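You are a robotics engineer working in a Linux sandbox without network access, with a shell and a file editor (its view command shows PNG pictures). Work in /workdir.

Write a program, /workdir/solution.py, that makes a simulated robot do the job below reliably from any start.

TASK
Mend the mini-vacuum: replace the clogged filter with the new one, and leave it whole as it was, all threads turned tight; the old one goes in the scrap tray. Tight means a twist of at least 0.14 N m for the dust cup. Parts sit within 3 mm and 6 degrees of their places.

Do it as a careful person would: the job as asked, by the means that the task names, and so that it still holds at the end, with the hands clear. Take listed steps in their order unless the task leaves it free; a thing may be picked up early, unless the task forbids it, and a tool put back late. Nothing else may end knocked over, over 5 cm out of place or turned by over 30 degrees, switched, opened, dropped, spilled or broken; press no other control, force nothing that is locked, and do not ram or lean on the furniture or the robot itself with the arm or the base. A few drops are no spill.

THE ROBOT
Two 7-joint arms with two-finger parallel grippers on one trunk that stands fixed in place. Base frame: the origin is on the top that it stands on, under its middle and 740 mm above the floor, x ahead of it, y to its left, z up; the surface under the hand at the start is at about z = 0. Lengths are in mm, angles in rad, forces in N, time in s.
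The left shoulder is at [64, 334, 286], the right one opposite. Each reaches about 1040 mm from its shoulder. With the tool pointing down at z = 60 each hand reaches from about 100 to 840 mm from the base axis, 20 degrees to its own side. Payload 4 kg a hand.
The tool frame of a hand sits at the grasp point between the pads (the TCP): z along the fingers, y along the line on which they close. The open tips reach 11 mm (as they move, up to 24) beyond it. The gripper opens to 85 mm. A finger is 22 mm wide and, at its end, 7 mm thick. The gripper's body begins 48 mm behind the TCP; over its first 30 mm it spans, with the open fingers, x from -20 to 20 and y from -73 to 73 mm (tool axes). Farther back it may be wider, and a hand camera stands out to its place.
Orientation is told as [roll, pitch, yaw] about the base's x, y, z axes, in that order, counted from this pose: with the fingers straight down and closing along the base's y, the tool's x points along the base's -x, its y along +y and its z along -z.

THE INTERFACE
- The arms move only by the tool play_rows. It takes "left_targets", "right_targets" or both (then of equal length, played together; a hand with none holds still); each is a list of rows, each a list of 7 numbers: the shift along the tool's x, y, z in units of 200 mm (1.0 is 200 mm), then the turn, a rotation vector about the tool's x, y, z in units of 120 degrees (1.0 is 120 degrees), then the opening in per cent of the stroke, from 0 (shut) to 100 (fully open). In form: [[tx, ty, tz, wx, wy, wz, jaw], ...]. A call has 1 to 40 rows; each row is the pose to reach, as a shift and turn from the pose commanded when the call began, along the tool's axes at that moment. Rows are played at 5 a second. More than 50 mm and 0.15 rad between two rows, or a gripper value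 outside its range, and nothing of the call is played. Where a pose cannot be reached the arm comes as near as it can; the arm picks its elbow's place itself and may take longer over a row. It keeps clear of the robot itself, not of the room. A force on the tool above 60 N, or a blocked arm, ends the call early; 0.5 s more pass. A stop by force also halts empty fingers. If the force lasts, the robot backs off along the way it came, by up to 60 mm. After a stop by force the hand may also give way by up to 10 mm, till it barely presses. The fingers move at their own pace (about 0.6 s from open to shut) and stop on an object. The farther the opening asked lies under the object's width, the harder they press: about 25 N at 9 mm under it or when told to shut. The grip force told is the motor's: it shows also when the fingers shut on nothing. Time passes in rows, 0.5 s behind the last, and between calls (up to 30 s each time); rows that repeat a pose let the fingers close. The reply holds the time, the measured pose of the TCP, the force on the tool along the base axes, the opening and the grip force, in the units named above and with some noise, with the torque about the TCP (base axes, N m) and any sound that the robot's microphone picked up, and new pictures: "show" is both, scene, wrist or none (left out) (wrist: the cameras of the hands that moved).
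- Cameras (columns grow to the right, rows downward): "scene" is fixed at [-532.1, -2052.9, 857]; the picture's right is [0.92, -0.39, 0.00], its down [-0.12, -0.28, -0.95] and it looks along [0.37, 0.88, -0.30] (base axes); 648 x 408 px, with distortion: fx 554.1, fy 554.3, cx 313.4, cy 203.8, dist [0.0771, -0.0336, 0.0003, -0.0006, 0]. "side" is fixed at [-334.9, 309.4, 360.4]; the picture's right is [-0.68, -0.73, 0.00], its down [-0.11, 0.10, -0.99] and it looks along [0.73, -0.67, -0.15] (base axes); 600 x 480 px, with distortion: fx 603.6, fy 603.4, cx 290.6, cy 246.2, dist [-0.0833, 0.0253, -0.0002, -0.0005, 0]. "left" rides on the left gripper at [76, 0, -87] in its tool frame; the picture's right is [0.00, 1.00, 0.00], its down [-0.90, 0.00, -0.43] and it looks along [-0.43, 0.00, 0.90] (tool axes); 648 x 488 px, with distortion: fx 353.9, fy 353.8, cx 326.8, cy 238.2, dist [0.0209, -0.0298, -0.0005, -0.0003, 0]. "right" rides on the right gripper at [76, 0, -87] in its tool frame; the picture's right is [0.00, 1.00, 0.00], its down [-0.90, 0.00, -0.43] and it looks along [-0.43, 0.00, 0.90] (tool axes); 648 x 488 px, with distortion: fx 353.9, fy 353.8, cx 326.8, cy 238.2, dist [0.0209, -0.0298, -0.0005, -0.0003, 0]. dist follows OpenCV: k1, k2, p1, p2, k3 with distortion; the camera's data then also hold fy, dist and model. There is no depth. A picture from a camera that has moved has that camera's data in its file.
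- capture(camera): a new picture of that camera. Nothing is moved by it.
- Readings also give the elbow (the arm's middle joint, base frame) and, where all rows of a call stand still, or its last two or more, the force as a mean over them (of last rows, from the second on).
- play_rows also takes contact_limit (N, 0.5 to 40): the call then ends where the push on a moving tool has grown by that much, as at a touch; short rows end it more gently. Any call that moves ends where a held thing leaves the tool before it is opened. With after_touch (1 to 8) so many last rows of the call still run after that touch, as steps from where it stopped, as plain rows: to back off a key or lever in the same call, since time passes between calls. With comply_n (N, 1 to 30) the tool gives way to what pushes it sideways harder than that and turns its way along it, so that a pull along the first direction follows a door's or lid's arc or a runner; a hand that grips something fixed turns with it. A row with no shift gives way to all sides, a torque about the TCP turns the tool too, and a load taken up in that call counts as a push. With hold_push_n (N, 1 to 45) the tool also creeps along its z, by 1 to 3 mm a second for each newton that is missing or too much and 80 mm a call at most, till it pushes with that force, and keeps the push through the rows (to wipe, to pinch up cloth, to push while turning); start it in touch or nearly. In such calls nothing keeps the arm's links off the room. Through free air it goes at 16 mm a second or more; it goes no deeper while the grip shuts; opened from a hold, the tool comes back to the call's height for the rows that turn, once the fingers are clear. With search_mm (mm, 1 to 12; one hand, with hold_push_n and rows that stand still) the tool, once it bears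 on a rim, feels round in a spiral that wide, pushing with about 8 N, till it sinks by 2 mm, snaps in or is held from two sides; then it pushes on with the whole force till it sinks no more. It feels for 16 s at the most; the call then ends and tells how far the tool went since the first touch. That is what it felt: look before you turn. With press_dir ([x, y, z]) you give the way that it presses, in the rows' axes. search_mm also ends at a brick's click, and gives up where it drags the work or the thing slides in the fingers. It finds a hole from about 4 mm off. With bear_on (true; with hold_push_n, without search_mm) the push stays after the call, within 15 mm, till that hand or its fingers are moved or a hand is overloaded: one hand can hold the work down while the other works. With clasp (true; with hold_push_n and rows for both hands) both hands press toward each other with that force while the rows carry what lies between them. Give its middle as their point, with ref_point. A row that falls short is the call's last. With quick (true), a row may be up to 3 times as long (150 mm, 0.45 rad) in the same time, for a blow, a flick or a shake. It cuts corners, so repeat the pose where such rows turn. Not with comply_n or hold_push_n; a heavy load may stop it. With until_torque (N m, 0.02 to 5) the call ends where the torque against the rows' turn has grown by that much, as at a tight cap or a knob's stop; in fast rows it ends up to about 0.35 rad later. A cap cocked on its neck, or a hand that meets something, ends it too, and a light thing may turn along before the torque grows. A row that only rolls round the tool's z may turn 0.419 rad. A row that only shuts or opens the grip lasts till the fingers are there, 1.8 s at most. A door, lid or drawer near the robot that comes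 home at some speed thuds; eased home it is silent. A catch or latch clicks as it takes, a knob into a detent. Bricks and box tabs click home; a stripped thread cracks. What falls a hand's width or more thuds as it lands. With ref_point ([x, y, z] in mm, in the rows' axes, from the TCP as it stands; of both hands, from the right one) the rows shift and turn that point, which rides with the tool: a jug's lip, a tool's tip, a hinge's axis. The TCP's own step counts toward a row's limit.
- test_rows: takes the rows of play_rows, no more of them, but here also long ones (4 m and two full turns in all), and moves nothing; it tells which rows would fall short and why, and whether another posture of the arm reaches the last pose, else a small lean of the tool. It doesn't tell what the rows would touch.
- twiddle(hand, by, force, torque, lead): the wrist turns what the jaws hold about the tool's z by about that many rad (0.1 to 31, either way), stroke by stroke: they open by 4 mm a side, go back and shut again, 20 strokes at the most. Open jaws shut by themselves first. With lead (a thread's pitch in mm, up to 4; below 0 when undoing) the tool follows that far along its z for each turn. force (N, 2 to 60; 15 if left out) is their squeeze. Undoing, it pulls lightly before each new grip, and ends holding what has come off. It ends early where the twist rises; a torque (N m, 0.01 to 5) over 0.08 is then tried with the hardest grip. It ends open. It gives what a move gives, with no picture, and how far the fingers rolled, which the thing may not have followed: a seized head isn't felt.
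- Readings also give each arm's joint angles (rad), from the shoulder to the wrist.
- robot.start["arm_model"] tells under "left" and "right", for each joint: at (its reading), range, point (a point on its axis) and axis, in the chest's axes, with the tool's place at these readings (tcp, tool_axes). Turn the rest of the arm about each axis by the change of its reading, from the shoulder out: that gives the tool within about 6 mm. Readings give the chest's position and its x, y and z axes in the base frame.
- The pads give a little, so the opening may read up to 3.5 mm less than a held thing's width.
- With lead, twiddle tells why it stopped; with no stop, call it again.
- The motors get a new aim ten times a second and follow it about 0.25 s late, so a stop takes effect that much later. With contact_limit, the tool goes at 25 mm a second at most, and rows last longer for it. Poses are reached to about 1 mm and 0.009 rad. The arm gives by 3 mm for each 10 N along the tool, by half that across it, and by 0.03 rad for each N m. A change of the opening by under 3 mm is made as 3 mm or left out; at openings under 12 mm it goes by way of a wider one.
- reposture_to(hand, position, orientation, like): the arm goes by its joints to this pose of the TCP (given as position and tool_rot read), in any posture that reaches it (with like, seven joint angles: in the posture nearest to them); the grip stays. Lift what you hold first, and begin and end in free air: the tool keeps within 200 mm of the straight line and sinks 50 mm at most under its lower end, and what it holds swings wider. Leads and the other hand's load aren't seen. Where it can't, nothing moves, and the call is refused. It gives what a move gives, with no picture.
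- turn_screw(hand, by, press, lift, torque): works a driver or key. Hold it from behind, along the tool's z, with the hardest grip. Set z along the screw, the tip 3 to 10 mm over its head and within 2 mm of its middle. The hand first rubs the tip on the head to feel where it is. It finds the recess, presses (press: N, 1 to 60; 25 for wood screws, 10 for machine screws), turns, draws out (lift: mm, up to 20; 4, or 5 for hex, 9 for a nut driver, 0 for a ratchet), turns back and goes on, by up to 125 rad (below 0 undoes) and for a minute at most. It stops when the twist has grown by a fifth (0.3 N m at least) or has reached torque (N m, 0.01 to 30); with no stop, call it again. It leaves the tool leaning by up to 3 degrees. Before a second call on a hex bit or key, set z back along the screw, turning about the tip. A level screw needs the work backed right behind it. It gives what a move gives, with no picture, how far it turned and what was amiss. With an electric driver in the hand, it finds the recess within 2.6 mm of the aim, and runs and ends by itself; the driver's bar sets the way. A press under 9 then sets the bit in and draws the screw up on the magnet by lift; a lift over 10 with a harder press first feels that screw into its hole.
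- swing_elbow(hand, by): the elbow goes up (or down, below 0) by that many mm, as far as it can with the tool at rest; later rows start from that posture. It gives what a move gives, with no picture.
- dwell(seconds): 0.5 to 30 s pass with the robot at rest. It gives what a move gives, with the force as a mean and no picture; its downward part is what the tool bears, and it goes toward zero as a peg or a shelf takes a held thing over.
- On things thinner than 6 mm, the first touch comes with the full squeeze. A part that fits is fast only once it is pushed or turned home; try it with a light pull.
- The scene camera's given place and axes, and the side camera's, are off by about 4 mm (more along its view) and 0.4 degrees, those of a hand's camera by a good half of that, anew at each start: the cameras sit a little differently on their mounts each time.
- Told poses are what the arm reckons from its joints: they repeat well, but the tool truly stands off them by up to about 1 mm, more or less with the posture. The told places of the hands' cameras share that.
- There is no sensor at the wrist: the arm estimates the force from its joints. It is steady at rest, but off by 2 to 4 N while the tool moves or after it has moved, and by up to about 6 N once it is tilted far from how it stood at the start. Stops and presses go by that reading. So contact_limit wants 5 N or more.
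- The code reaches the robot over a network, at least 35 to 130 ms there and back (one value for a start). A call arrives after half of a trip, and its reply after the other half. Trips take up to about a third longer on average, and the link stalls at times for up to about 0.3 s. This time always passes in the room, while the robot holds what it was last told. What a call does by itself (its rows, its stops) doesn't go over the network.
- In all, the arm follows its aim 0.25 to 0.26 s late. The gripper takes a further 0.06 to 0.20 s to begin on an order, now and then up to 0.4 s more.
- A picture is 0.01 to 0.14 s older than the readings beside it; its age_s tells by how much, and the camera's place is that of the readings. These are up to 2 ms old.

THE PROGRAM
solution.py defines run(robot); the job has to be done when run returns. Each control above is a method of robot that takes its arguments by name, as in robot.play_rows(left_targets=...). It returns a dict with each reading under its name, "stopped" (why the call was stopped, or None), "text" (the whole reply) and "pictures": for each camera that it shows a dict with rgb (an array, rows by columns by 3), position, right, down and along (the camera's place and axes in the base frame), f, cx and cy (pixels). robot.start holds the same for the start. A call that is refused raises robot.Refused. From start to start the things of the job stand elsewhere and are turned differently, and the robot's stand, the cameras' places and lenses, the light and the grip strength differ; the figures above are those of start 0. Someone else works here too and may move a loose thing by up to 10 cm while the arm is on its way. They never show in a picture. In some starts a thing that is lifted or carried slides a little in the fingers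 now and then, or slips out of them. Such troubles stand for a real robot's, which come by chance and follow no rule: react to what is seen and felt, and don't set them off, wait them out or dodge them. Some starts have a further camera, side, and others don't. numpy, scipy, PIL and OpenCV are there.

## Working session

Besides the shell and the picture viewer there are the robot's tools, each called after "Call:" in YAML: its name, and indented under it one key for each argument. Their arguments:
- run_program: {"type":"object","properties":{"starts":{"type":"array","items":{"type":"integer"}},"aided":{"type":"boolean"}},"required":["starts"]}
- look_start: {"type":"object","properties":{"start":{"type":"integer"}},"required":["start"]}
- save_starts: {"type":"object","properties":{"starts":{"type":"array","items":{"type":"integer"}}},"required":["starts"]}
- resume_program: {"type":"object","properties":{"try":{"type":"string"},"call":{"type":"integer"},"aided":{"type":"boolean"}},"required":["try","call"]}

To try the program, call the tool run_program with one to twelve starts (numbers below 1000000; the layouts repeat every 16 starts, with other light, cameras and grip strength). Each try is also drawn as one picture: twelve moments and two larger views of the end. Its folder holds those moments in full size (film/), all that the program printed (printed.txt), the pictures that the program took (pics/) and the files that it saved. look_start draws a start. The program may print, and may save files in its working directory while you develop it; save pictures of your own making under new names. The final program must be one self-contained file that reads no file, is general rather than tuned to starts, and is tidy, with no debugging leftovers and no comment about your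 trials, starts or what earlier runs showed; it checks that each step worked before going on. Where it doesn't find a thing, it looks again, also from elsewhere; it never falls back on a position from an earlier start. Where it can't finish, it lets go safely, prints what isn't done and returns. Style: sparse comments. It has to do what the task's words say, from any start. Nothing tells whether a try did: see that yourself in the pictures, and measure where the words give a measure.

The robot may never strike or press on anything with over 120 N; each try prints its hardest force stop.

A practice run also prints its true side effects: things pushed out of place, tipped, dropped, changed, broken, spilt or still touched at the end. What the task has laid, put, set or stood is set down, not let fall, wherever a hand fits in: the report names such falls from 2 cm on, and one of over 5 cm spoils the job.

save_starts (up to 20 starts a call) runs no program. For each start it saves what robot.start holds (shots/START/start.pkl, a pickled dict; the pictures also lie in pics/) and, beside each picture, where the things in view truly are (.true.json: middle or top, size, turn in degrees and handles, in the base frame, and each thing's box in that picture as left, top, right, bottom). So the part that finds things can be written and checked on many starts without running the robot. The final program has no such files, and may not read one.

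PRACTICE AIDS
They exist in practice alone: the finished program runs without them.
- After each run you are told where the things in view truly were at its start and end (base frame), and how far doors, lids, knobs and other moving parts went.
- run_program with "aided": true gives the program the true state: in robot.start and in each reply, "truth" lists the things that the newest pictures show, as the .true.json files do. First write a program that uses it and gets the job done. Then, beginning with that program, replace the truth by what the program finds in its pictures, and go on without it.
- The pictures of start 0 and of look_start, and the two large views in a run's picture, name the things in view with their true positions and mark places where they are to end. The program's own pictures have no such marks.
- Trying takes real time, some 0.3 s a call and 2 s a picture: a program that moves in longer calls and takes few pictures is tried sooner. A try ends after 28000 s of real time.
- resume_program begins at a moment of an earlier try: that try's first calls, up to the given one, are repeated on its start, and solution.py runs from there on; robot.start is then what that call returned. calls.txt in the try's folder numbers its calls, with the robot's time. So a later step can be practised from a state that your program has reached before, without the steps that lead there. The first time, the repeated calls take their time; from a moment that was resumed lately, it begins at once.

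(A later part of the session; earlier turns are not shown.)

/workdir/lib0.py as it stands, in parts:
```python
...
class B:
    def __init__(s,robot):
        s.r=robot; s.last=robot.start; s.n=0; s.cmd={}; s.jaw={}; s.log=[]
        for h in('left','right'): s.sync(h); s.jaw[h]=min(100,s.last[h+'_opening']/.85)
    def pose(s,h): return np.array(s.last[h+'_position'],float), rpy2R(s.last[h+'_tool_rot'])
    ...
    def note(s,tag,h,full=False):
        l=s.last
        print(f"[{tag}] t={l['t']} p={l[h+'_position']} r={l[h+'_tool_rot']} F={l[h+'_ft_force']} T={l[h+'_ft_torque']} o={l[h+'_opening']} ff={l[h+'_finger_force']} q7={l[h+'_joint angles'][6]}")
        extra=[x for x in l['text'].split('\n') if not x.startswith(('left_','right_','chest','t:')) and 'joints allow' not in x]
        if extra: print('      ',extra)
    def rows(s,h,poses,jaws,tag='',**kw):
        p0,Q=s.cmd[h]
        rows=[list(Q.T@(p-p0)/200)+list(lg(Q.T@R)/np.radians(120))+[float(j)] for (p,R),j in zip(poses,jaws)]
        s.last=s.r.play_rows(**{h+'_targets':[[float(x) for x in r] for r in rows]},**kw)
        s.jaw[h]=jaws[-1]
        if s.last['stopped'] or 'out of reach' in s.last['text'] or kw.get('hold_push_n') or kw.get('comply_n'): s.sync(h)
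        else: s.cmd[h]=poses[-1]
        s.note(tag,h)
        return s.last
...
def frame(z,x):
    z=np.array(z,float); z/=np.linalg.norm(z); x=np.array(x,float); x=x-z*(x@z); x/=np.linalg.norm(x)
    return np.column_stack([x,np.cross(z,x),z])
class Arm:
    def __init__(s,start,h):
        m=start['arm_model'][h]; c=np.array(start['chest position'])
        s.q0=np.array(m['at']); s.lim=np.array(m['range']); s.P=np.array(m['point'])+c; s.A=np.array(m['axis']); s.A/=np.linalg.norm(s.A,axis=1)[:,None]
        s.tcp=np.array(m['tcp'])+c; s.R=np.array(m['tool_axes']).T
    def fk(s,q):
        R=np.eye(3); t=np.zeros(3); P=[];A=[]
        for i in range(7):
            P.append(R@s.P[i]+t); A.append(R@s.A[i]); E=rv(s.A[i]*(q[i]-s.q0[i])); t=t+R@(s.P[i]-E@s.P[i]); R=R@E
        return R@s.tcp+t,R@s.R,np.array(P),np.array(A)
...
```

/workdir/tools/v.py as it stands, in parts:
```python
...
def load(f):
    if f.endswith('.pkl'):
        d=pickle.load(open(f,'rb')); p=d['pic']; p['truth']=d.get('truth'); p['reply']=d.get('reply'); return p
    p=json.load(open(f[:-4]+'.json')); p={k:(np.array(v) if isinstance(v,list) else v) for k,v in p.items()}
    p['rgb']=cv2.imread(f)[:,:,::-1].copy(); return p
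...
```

View /workdir/view/a.png

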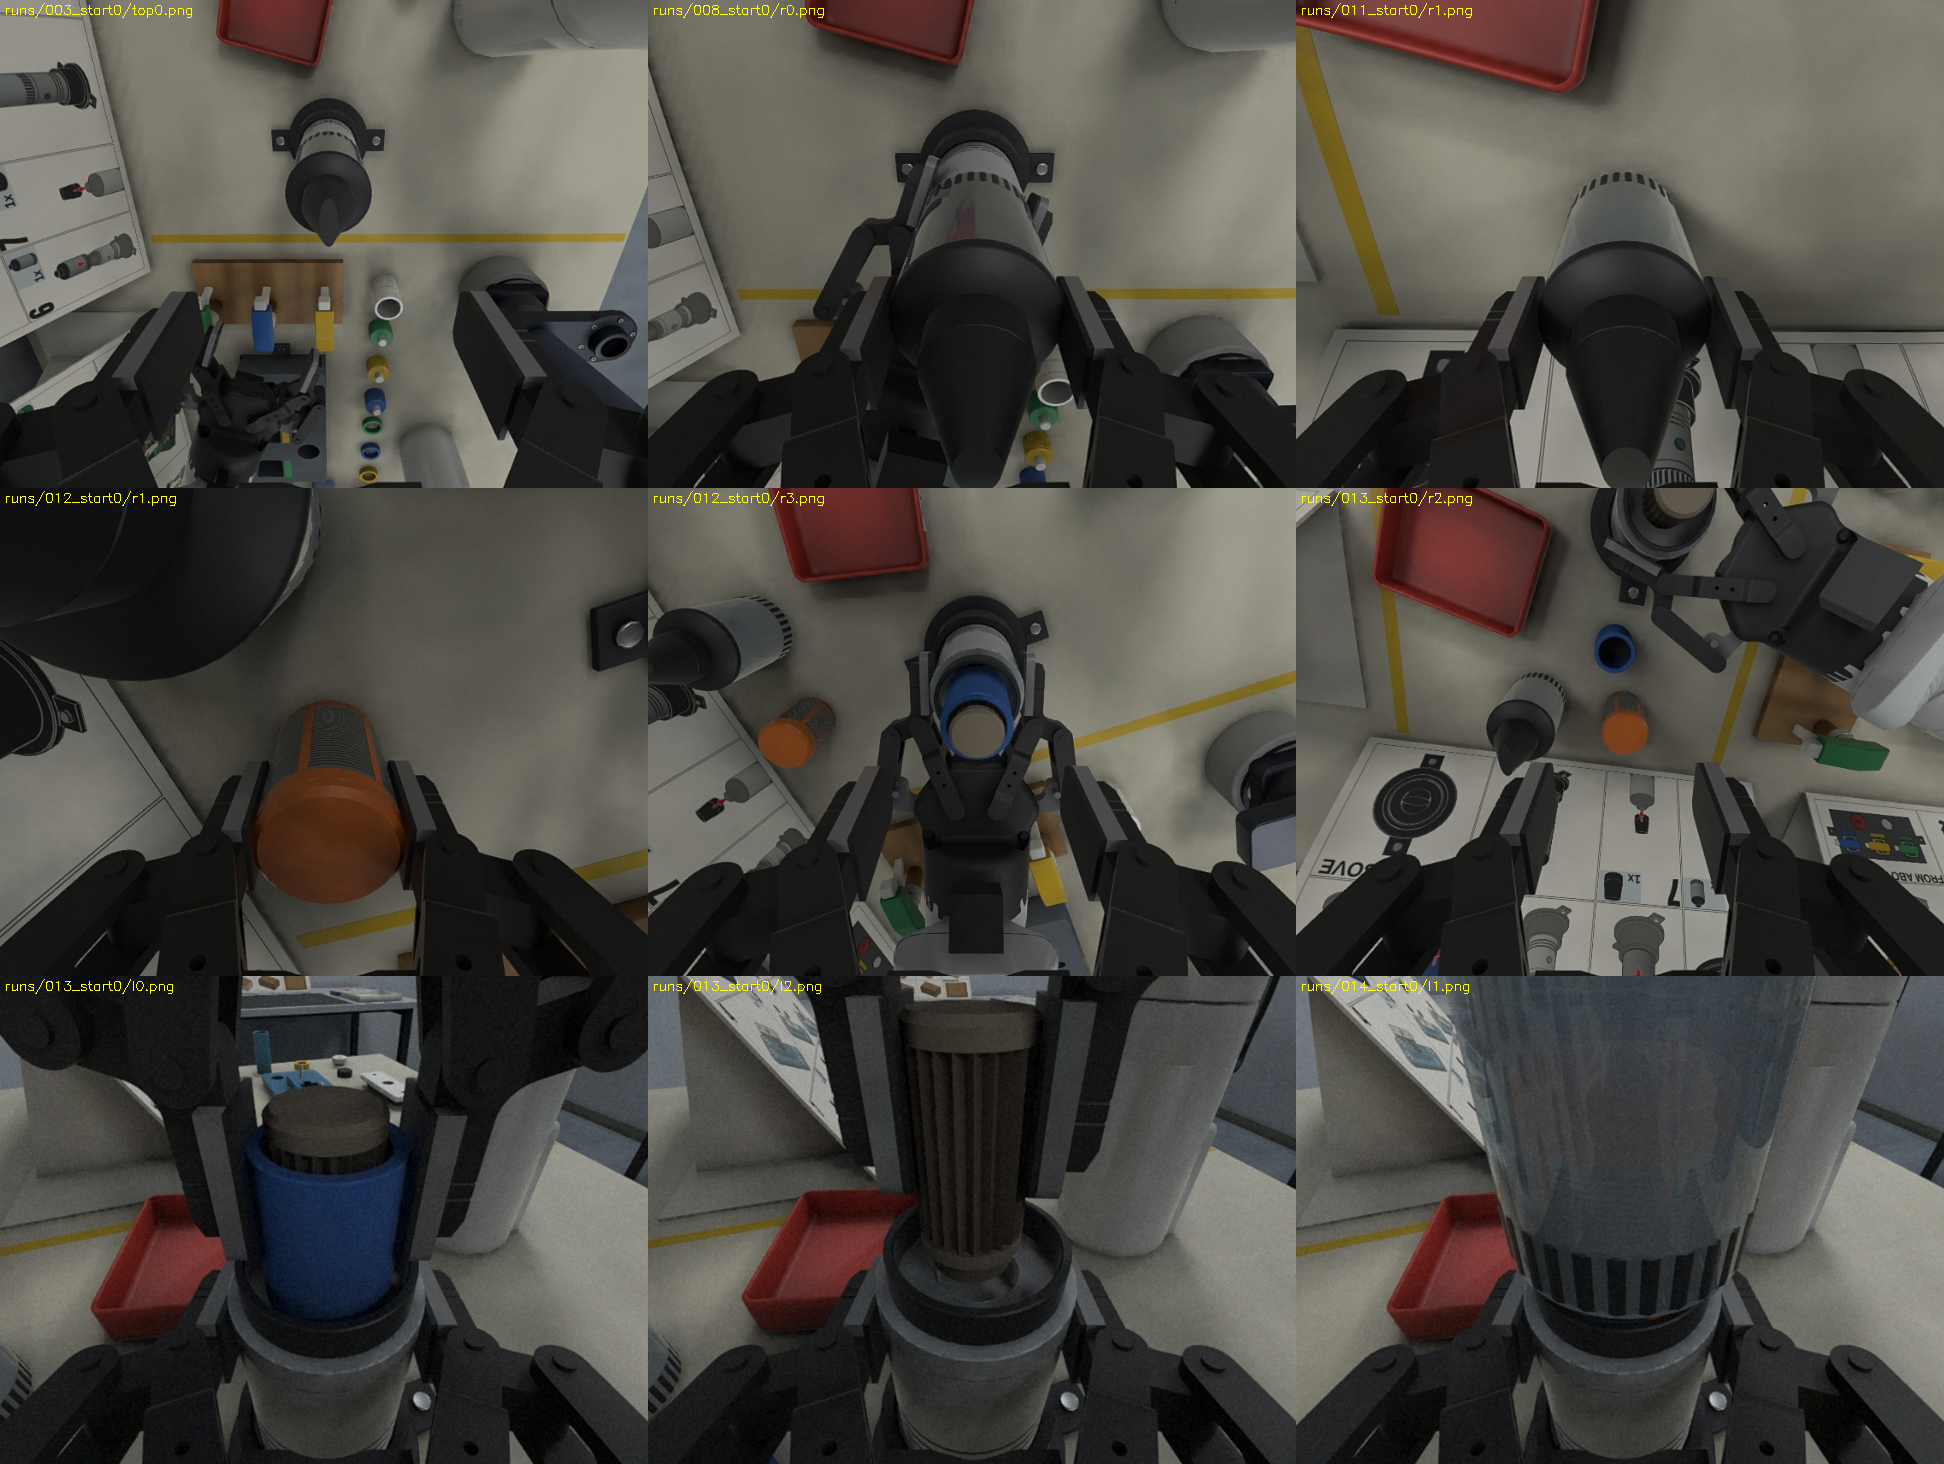

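```bash
cd /workdir; cat > /tmp/a.py <<'E'
import pickle,numpy as np,sys
sys.path.insert(0,'tools'); from kin import *
np.set_printoptions(precision=2,suppress=True,linewidth=200)
for i in range(16):
    s=pickle.load(open(f'shots/{i}/start.pkl','rb'))
    print(i,s['left_position'],s['left_tool_rot'],np.array(s['left_joint angles']),'|',s['right_position'],s['right_tool_rot'],np.array(s['right_joint angles']))
s=pickle.load(open(f'shots/0/start.pkl','rb')); A=Arm(s,'left')
print(s['arm_model']['left']['point'][:2],s['arm_model']['right']['point'][:2],s['arm_model']['left']['range'])
for q in [[0.8,0.05,0,1.6,0.5,0.8,1.5],[0.7,0.05,0,1.8,1.2,-0.2,0.5],[0.5,0.4,-0.1,2.1,1.5,-1.1,-0.2],[0.3,-0.2,0,1.9,0.5,0.8,1.5],[0.1,-0.2,0,2.1,1.2,-0.2,0.5],[-0.2,0.1,0,2.2,1.5,-1.1,-0.2]]:
    p,R,P,_=A.fk(q); print(q,'tcp',p,'z',R[:,2],'x',R[:,0],'elbow',P[3],'wrist',P[5])
E
python3 /tmp/a.py; grep -h -i "elbow\|joint angles" runs/013_start0/printed.txt | head -3; head -30 runs/008_start0/calls.txt | cut -c1-220
```

```text
0 [375.5, -20.3, 446.9] [0.0, 0.0, 0.0] [ 0.85  0.41  0.03  0.88 -0.01  1.85  2.32] | [396.0, -482.8, 369.3] [0.0, 0.0, 0.0] [ 0.12  0.14  0.66  1.53 -0.09  1.5  -2.61]
1 [454.0, -73.4, 341.5] [0.002, -0.002, 0.0] [ 0.52  0.73 -0.74  0.83  0.48  1.72  2.09] | [359.4, -545.8, 400.9] [0.0, 0.0, 0.003] [-0.38  0.13  0.29  1.43 -0.04  1.59 -2.47]
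2 [369.1, -72.5, 426.2] [0.002, 0.0, 0.0] [ 0.88  0.51 -0.09  0.8   0.04  1.84  2.2 ] | [341.8, -498.6, 401.8] [0.0, 0.0, 0.0] [-0.32  0.03  0.23  1.53 -0.01  1.59 -2.59]
3 [375.0, -31.5, 442.2] [0.0, 0.002, 0.002] [ 0.8   0.44 -0.1   0.86  0.04  1.84  2.26] | [410.6, -482.3, 425.7] [0.0, 0.0, 0.0] [ 0.36  0.22  1.02  1.32 -0.19  1.7  -2.51]
4 [373.6, -49.5, 447.1] [-0.002, 0.0, 0.002] [ 0.92  0.47  0.08  0.78 -0.04  1.88  2.29] | [443.1, -565.8, 352.1] [-0.002, -0.002, -0.001] [-0.08  0.37  0.72  1.33 -0.24  1.52 -2.37]
5 [454.6, -69.3, 365.6] [-0.001, 0.0, 0.002] [ 0.88  0.64  0.24  0.78 -0.14  1.74  2.43] | [418.3, -535.8, 376.9] [0.0, 0.0, 0.002] [ 0.01  0.27  0.74  1.38 -0.18  1.56 -2.43]
6 [459.6, -2.4, 413.6] [0.0, 0.0, 0.0] [ 0.7   0.54  0.03  0.79 -0.01  1.81  2.46] | [311.0, -445.5, 422.0] [0.002, 0.0, 0.0] [-1.07 -0.09 -0.55  1.56 -0.05  1.66 -2.63]
7 [369.4, -69.7, 431.5] [0.0, 0.002, 0.0] [ 0.87  0.51 -0.08  0.79  0.04  1.85  2.21] | [365.0, -469.1, 352.7] [0.002, 0.0, 0.001] [-0.07  0.05  0.39  1.67 -0.02  1.43 -2.68]
8 [459.7, -2.8, 359.5] [0.0, 0.0, 0.002] [ 0.46  0.56 -0.48  0.99  0.25  1.64  2.28] | [413.2, -471.4, 349.9] [0.0, 0.0, 0.0] [ 0.31  0.2   0.87  1.56 -0.15  1.45 -2.58]
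9 [373.8, -46.6, 446.1] [-0.002, 0.0, 0.002] [ 1.    0.47  0.27  0.81 -0.13  1.88  2.35] | [374.1, -516.4, 392.5] [0.0, 0.0, 0.0] [-0.01  0.12  0.62  1.47 -0.07  1.57 -2.51]
10 [454.5, -67.8, 401.9] [0.0, 0.0, 0.0] [ 0.8   0.67  0.03  0.59 -0.02  1.88  2.37] | [435.4, -451.3, 403.4] [0.0, -0.001, 0.002] [ 0.44  0.26  1.03  1.36 -0.22  1.64 -2.58]
11 [374.0, -46.0, 446.7] [0.0, 0.0, 0.002] [ 0.91  0.47  0.08  0.8  -0.04  1.88  2.29] | [413.2, -471.7, 359.3] [0.0, 0.0, 0.002] [ 0.35  0.2   0.92  1.54 -0.16  1.48 -2.56]
12 [453.7, -76.6, 341.2] [-0.001, 0.0, 0.002] [ 0.82  0.64  0.05  0.84 -0.03  1.66  2.36] | [423.5, -462.2, 372.8] [0.0, 0.0, 0.0] [ 0.46  0.25  1.08  1.48 -0.22  1.54 -2.54]
13 [457.3, -45.4, 384.7] [0.0, 0.0, 0.0] [ 0.82  0.6   0.17  0.78 -0.1   1.77  2.44] | [377.0, -484.3, 433.2] [0.0, 0.0, 0.0] [ 0.06  0.09  0.6   1.37 -0.05  1.69 -2.62]
14 [376.0, -12.3, 447.0] [0.0, 0.0, 0.0] [ 0.84  0.4   0.03  0.91 -0.01  1.84  2.33] | [322.5, -436.9, 428.0] [0.002, 0.002, 0.0] [-0.66 -0.07 -0.24  1.53 -0.02  1.67 -2.72]
15 [374.8, -36.9, 442.0] [-0.004, -0.002, 0.0] [ 0.61  0.49 -0.54  0.84  0.26  1.86  2.12] | [359.1, -513.5, 338.6] [0.002, 0.0, 0.004] [-0.08  0.1   0.53  1.67 -0.05  1.39 -2.52]
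[[60.0, 330.0, -128.3], [64.0, 333.5, 0.0]] [[60.0, -330.0, -128.3], [60.7, -335.3, 0.0]] [[-3.05433, 3.05433], [-2.19911, 2.19911], [-3.05433, 3.05433], [0.03491, 2.53073], [-3.05433, 3.05433], [-2.04204, 2.04204], [-3.05433, 3.05433]]
[0.8, 0.05, 0, 1.6, 0.5, 0.8, 1.5] tcp [507.47  20.03 469.74] z [ 0.7  -0.22 -0.68] x [-0.63 -0.64 -0.44] elbow [ 78.55 318.47 706.05] wrist [292.22  89.18 681.1 ]
[0.7, 0.05, 0, 1.8, 1.2, -0.2, 0.5] tcp [ 497.24 -114.83  556.99] z [ 0.62 -0.76 -0.2 ] x [-0.78 -0.61 -0.08] elbow [ 79.59 320.37 706.05] wrist [306.57 120.87 619.28]
[0.5, 0.4, -0.1, 2.1, 1.5, -1.1, -0.2] tcp [ 280.39 -149.31  332.62] z [-0.24 -0.93 -0.29] x [-0.5  -0.14  0.85] elbow [205.92 256.26 673.63] wrist [353.31 137.74 422.47]
[0.3, -0.2, 0, 1.9, 0.5, 0.8, 1.5] tcp [489.37 307.04 436.52] z [ 0.68  0.15 -0.71] x [-0.27 -0.86 -0.44] elbow [-18.23 359.62 698.17] wrist [277.65 261.33 657.6 ]
[0.1, -0.2, 0, 2.1, 1.2, -0.2, 0.5] tcp [559.69 220.92 519.32] z [ 0.93 -0.28 -0.25] x [-0.3  -0.95 -0.07] elbow [-22.59 343.46 698.17] wrist [272.7  307.45 596.41]
[-0.2, 0.1, 0, 2.2, 1.5, -1.1, -0.2] tcp [500.94 137.42 415.9 ] z [ 0.55 -0.8  -0.26] x [-0.4  -0.52  0.75] elbow [100.16 343.37 704.48] wrist [331.04 383.75 494.92]
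1 3.8 s reposture_to
2 7.5 s reposture_to
3 10.8 s reposture_to
4 12.3 s play_rows
5 13.6 s play_rows
6 13.8 s capture
7 15.8 s play_rows
8 18.2 s play_rows
9 18.4 s capture
10 21.1 s play_rows
11 24.1 s play_rows
12 26.5 s play_rows
13 28.9 s play_rows
14 29.1 s capture
15 29.2 s capture
16 29.3 s capture
```

```bash
mkdir -p /workdir/src && cd /workdir/src && cat > core.py <<'E'
"""Replace the filter of the mini-vacuum.

The left hand keeps the motor unit from spinning, the right hand does the rest and looks with its camera.
A pose is (x, y, z, yaw, tilt): the jaws always close level, and a positive tilt swings the fingers toward yaw.
"""
from dataclasses import dataclass

import cv2
import numpy as np
from scipy.optimize import least_squares
from scipy.spatial.transform import Rotation

DEG = np.pi / 180
UP = np.array([0.0, 0.0, 1.0])
DOWNWARD = np.diag([-1.0, 1.0, -1.0])
UPPER_ARM, FOREARM, WRIST = 421.0, 314.0, 309.5
GATE = 85.0


class Trouble(Exception):
    """A step did not work."""


class Dropped(Trouble):
    """The part has left the fingers."""


def wrap(angle):
    return (angle + np.pi) % (2 * np.pi) - np.pi


def unit(v):
    return v / np.maximum(np.linalg.norm(v, axis=-1, keepdims=True), 1e-9)


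def dot(a, b):
    return (a * b).sum(-1)


def axes(pose):
    """Tool axes of poses, as columns."""
    c, s = np.cos(pose[..., 3]), np.sin(pose[..., 3])
    ct, st = np.cos(pose[..., 4]), np.sin(pose[..., 4])
    return np.stack([np.stack([-ct * c, -ct * s, -st], -1), np.stack([-s, c, 0 * s], -1),
                     np.stack([st * c, st * s, -ct], -1)], -1)


def shifted(pose, by):
    return pose + np.r_[by, 0, 0]


def raised(pose, by):
    return shifted(pose, by * UP)


def cylinder(foot, radius, height, axis=UP):
    def distance(p):
        along = (p - foot) @ axis
        across = np.sqrt(np.maximum(dot(p - foot, p - foot) - along ** 2, 0))
        return np.maximum(across - radius, np.maximum(along - height, -along))
    return distance


def block(middle, size, yaw=0.0, ramp=False, hollow=False):
    """A box on the table; a ramp rises along its x, a hollow one is only its walls."""
    c, s = np.cos(yaw), np.sin(yaw)

    def distance(p):
        dx, dy = p[..., 0] - middle[0], p[..., 1] - middle[1]
        x, y = c * dx + s * dy, c * dy - s * dx
        side = np.maximum(abs(x) - size[0] / 2, abs(y) - size[1] / 2)
        gap = np.maximum(np.maximum(side, -side - 4) if hollow else side, p[..., 2] - size[2])
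        if ramp:
            gap = np.maximum(gap, (p[..., 2] * size[0] - (x + size[0] / 2) * size[2]) / np.hypot(size[0], size[2]))
        return gap
    return distance


def balls(centres, radii):
    def distance(p):
        square = dot(p, p)[..., None] - 2 * p @ centres.T + dot(centres, centres)
        return (np.sqrt(np.maximum(square, 0)) - radii).min(-1)
    return distance


def hand_balls(opening):
    """The gripper with its camera and wrist as balls (x, y, z, radius) in the tool frame."""
    half, tip = opening / 2, np.interp(opening, [0, 26, 56, 70, 85], [24, 23.5, 21, 17, 11])
    shape = [(0, 0, -85, 37), (81, 0, -98, 24), (52, 0, -102, 20), (-38, 0, -100, 25), (58, 0, -150, 26)]
    shape += [(0, 0, z, 38) for z in (-115, -145, -175)] + [(0, 0, z, 44) for z in (-215, -260, -305)]
    for side in (-1, 1):
        shape += [(x, side * (half + 6), tip - back, 7.5) for x in (-5, 5) for back in (7, 18, 29)]
        shape += [(0, side * (half + 14), tip - 47, 19), (0, side * (half / 2 + 36), tip - 72, 19),
                  (0, side * (half / 4 + 45), -80, 19), (56, side * 23, -150, 26), (22, side * 23, -150, 26)]
    return np.array(shape, float)


class Hand:
    """One arm: its readings, its reach and its moves."""

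    def __init__(self, robot, side):
        self.robot, self.side = robot, side
        start = robot.start
        base = np.array(start["arm_model"][side]["point"][0]) + start["chest position"]
        self.shoulder = np.array([base[0], base[1], start["chest position"][2]])
        self.pose = np.zeros(5)
        self.read(start)
        self.jaw = self.opening

    def read(self, reply, aim=None):
        """Take in a reply; aim is the pose commanded, if the call got there."""
        self.reply = reply
        position = np.array(reply[self.side + "_position"], float)
        self.rotation = Rotation.from_euler("xyz", reply[self.side + "_tool_rot"]).as_matrix() @ DOWNWARD
        _, y, z = self.rotation.T
        near = self.pose[3] if aim is None else aim[3]
        yaw = near + wrap(np.arctan2(-y[0], y[1]) - near)
        self.pose = np.r_[position, yaw, np.arctan2(z[0] * np.cos(yaw) + z[1] * np.sin(yaw), -z[2])]
        self.opening = reply[self.side + "_opening"]
        self.force = np.array(reply[self.side + "_ft_force"])
        self.aim = self.pose.copy() if aim is None else aim.copy()
        self.aim_rotation = self.rotation if aim is None else axes(aim)

    def posture(self, pose):
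        """Elbow, wrist and the wrist's three angles, with the elbow up."""
        tool = axes(pose)
        wrist = pose[..., :3] - WRIST * tool[..., 2]
        reach = wrist - self.shoulder
        span = np.linalg.norm(reach, axis=-1)
        out = unit(reach * [1, 1, 0])
        rise = np.arcsin(reach[..., 2] / span) + np.arccos(
            np.clip((UPPER_ARM ** 2 + span ** 2 - FOREARM ** 2) / (2 * UPPER_ARM * span), -1, 1))
        elbow = self.shoulder + UPPER_ARM * (np.cos(rise)[..., None] * out + np.sin(rise)[..., None] * UP)
        fore, level = unit(wrist - elbow), np.cross(UP, out)
        hinge = unit(np.cross(fore, tool[..., 2]) + 0.02 * level)
        hinge = hinge * np.where(dot(hinge, level) < 0, -1, 1)[..., None]
        swivel = np.arccos(np.clip(dot(hinge, level), -1, 1))
        bend = np.arccos(np.clip(dot(fore, tool[..., 2]), -1, 1))
        roll = np.arctan2(dot(np.cross(hinge, tool[..., 1]), tool[..., 2]), -dot(hinge, tool[..., 1]))
        rough = pose[..., 3] - np.arctan2(out[..., 1], out[..., 0]) - np.pi
        return elbow, wrist, swivel, bend, rough + wrap(roll - rough)

    def unwound(self, poses):
        """The same poses with the yaw that the last joint reaches them at."""
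        poses = np.array(poses, float)
        roll = self.posture(poses)[4]
        poses[..., 3] += wrap(roll) - roll
        return poses

    def strain(self, poses):
        """How awkward poses are for the arm; infinite where it cannot take them."""
        _, wrist, swivel, bend, roll = self.posture(poses)
        span = np.linalg.norm(wrist - self.shoulder, axis=-1)
        cost = 0.1 * roll ** 2 + np.maximum(abs(roll) - 2, 0) * 3 + np.maximum(285 - span, 0) / 25
        if self.side == "right":
            cost += swivel ** 2 * np.where(bend < 0.6, 2, 0.5)
        return np.where((span > 254) & (span < 715) & (bend < 1.95) & (abs(roll) < 2.85), cost, np.inf)

    def body(self, poses, opening, load=None):
        """Centres and radii of the balls that make up forearm, hand and load."""
        shape = hand_balls(opening)
        if load is not None:
            shape = np.vstack([shape, load])
        centres = poses[..., None, :3] + shape[:, :3] @ np.swapaxes(axes(poses), -1, -2)
        elbow, wrist = self.posture(poses)[:2]
        links = [wrist + (elbow - wrist) * share for share in (0.2, 0.4, 0.6, 0.8, 1.0)]
        return np.concatenate([centres, np.stack(links, -2)], -2), np.r_[shape[:, 3], [48] * len(links)]

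    def rows(self, poses, jaw):
        turns = Rotation.from_matrix(self.aim_rotation.T @ axes(poses)).as_rotvec() / (120 * DEG)
        shifts = (poses[:, :3] - self.aim[:3]) @ self.aim_rotation / 200
        return np.c_[shifts, turns, np.full(len(poses), min(jaw / 0.85, 100))].tolist()

    def play(self, poses, jaw=None, **options):
        """Play poses as rows; returns why they were cut short, or None."""
        self.jaw = self.jaw if jaw is None else jaw
        while len(poses):
            turned = np.cumsum(abs(np.diff(np.vstack([self.aim, poses[:40]])[:, 3:], axis=0)).sum(1))
            count = max(1, int((turned < 2.9).sum()))
            reply = self.robot.play_rows(**{self.side + "_targets": self.rows(poses[:count], self.jaw)}, **options)
            stop = reply["stopped"] or ("out of reach" if "out of reach" in reply["text"] else None)
            self.read(reply, None if stop or "hold_push_n" in options else poses[count - 1])
            if stop:
                return stop
            poses = poses[count:]
        return None

    def move(self, pose, step=30.0, rest=0, **options):
        change = pose - self.aim
        count = int(max(1, np.ceil(np.linalg.norm(change[:3]) / step), np.ceil(np.hypot(*change[3:]) / 0.13)))
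        shares = np.r_[np.arange(1, count + 1) / count, np.ones(rest)]
        return self.play(self.aim + shares[:, None] * change, **options)

    def settle(self, pose):
        """Go to a pose in free air and take out the remaining error."""
        stop = self.move(pose, rest=1)
        for _ in range(2):
            if stop or np.linalg.norm(self.pose[:2] - pose[:2]) < 0.45:
                break
            self.read(self.reply)
            stop = self.move(pose, rest=1)
        return stop

    def grip(self, jaw):
        self.play(np.array([self.aim] * 3), jaw)
        return self.opening

    def call(self, name, **arguments):
        reply = getattr(self.robot, name)(hand=self.side, **arguments)
        self.read(reply)
        return reply

    def can_follow(self, poses):
        reply = self.robot.test_rows(**{self.side + "_targets": self.rows(poses, self.jaw)})
        return "fall short" not in reply["text"]

    def line(self, a, b):
        """Poses from a to b, swinging round the arm's own base."""
        ends = np.array([a, b], float)
        reach = ends[:, :2] - self.shoulder[:2]
        ends[:, 0], ends[:, 1] = np.hypot(*reach.T), np.arctan2(reach[:, 1], reach[:, 0])
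        change = ends[1] - ends[0]
        length = np.linalg.norm([change[0], change[1] * ends[:, 0].max(), change[2]])
        count = int(max(1, np.ceil(length / 28), np.ceil(np.hypot(*change[3:]) / 0.13)))
        poses = ends[0] + np.arange(1, count + 1)[:, None] / count * change
        poses[:, :2] = self.shoulder[:2] + poses[:, :1] * np.c_[np.cos(poses[:, 1]), np.sin(poses[:, 1])]
        return poses


def clearance(hand, poses, opening, solids, load=None):
    """Least distance from the arm at each pose to the solids and the table."""
    centres, radii = hand.body(poses, opening, load)
    least = (centres[..., 2] - radii).min(-1) + 2
    for solid in solids:
        least = np.minimum(least, (solid(centres) - radii).min(-1))
    return least


def routes(hand, goal, solids, load=None):
    """Clear ways for the hand to a pose, low and short ones first."""
    start = hand.aim
    opening = max(hand.jaw, hand.opening)
    at_ends = clearance(hand, np.array([start, goal]), opening, solids, load) - 1.5
    ways = [[]]
    for height in (170, 220, 270, 320, 370, 420):
        ups = []
        for end in (start, goal):
            rise, back = max(height - end[2], 0), -axes(end)[:, 2]
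            ups.append([raised(end, rise)] + ([shifted(end, back * rise / back[2])] if 0.4 < back[2] < 0.99 else []))
        ways += [[a, b] for a in ups[0] for b in ups[1]]
    dice = np.random.default_rng(0)
    for _ in range(150):
        via = (start + goal) / 2 + dice.normal(size=5) * [90, 90, 0, 0.6, 0.2]
        via[2] = dice.uniform(250, 450)
        lift = dice.uniform(0, 1, 2) * np.maximum(via[2] - [start[2], goal[2]], 0)
        ways.append([raised(start, lift[0]), via, raised(goal, lift[1])])
    for margin in (25, 12):
        for way in ways:
            stops = [start] + way + [goal]
            poses = np.vstack([hand.line(a, b) for a, b in zip(stops, stops[1:]) if abs(a - b).max() > 1e-6] or [goal])
            away = [np.linalg.norm(poses[:, :3] - end[:3], axis=1) for end in (start, goal)]
            need = np.minimum(margin, np.minimum(at_ends[0] + away[0] / 8, at_ends[1] + away[1] / 8))
            if np.isfinite(hand.strain(poses[away[0] > 20])).all() and (
                    clearance(hand, poses, opening, solids, load) >= need).all():
                yield poses
E
cd /workdir; grep -h -i "fall short\|out of reach" -r runs/*/printed.txt | cut -c1-600 | head -8
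```

```text
       ['left hand out of reach, approached as far as the arm can: row 5 (row 5: joint 4 at its end (1 is at the shoulder); short by 32.0 mm and 0.0 rad)', "left joints allow a turn about the tool's z of: [0.873, -5.061]"]
{'stopped': None, 'text': 'left hand would fall short: row 2 (row 2: the arm would meet the other arm; short by 450.0 mm and 0.0 rad; no clear posture reaches the last pose from here)', 'left hand would fall short': 'row 2 (row 2: the arm would meet the other arm; short by 450.0 mm and 0.0 rad; no clear posture reaches the last pose from here)', 'truth': [{'name': 'vacuum motor unit', 'centre': [230.0, -200.0, 69.0], 'size': [56.0, 56.0, 121.0], 'yaw': -90.0, 'tilt': 0, 'foot_top_z': [8.0, 129.0]}, {'name': 'new filter', 'centre': [144.0, -363.0, 30.0], 'size': [26.0, 26.0, 60.0], 'yaw': -21.0
```

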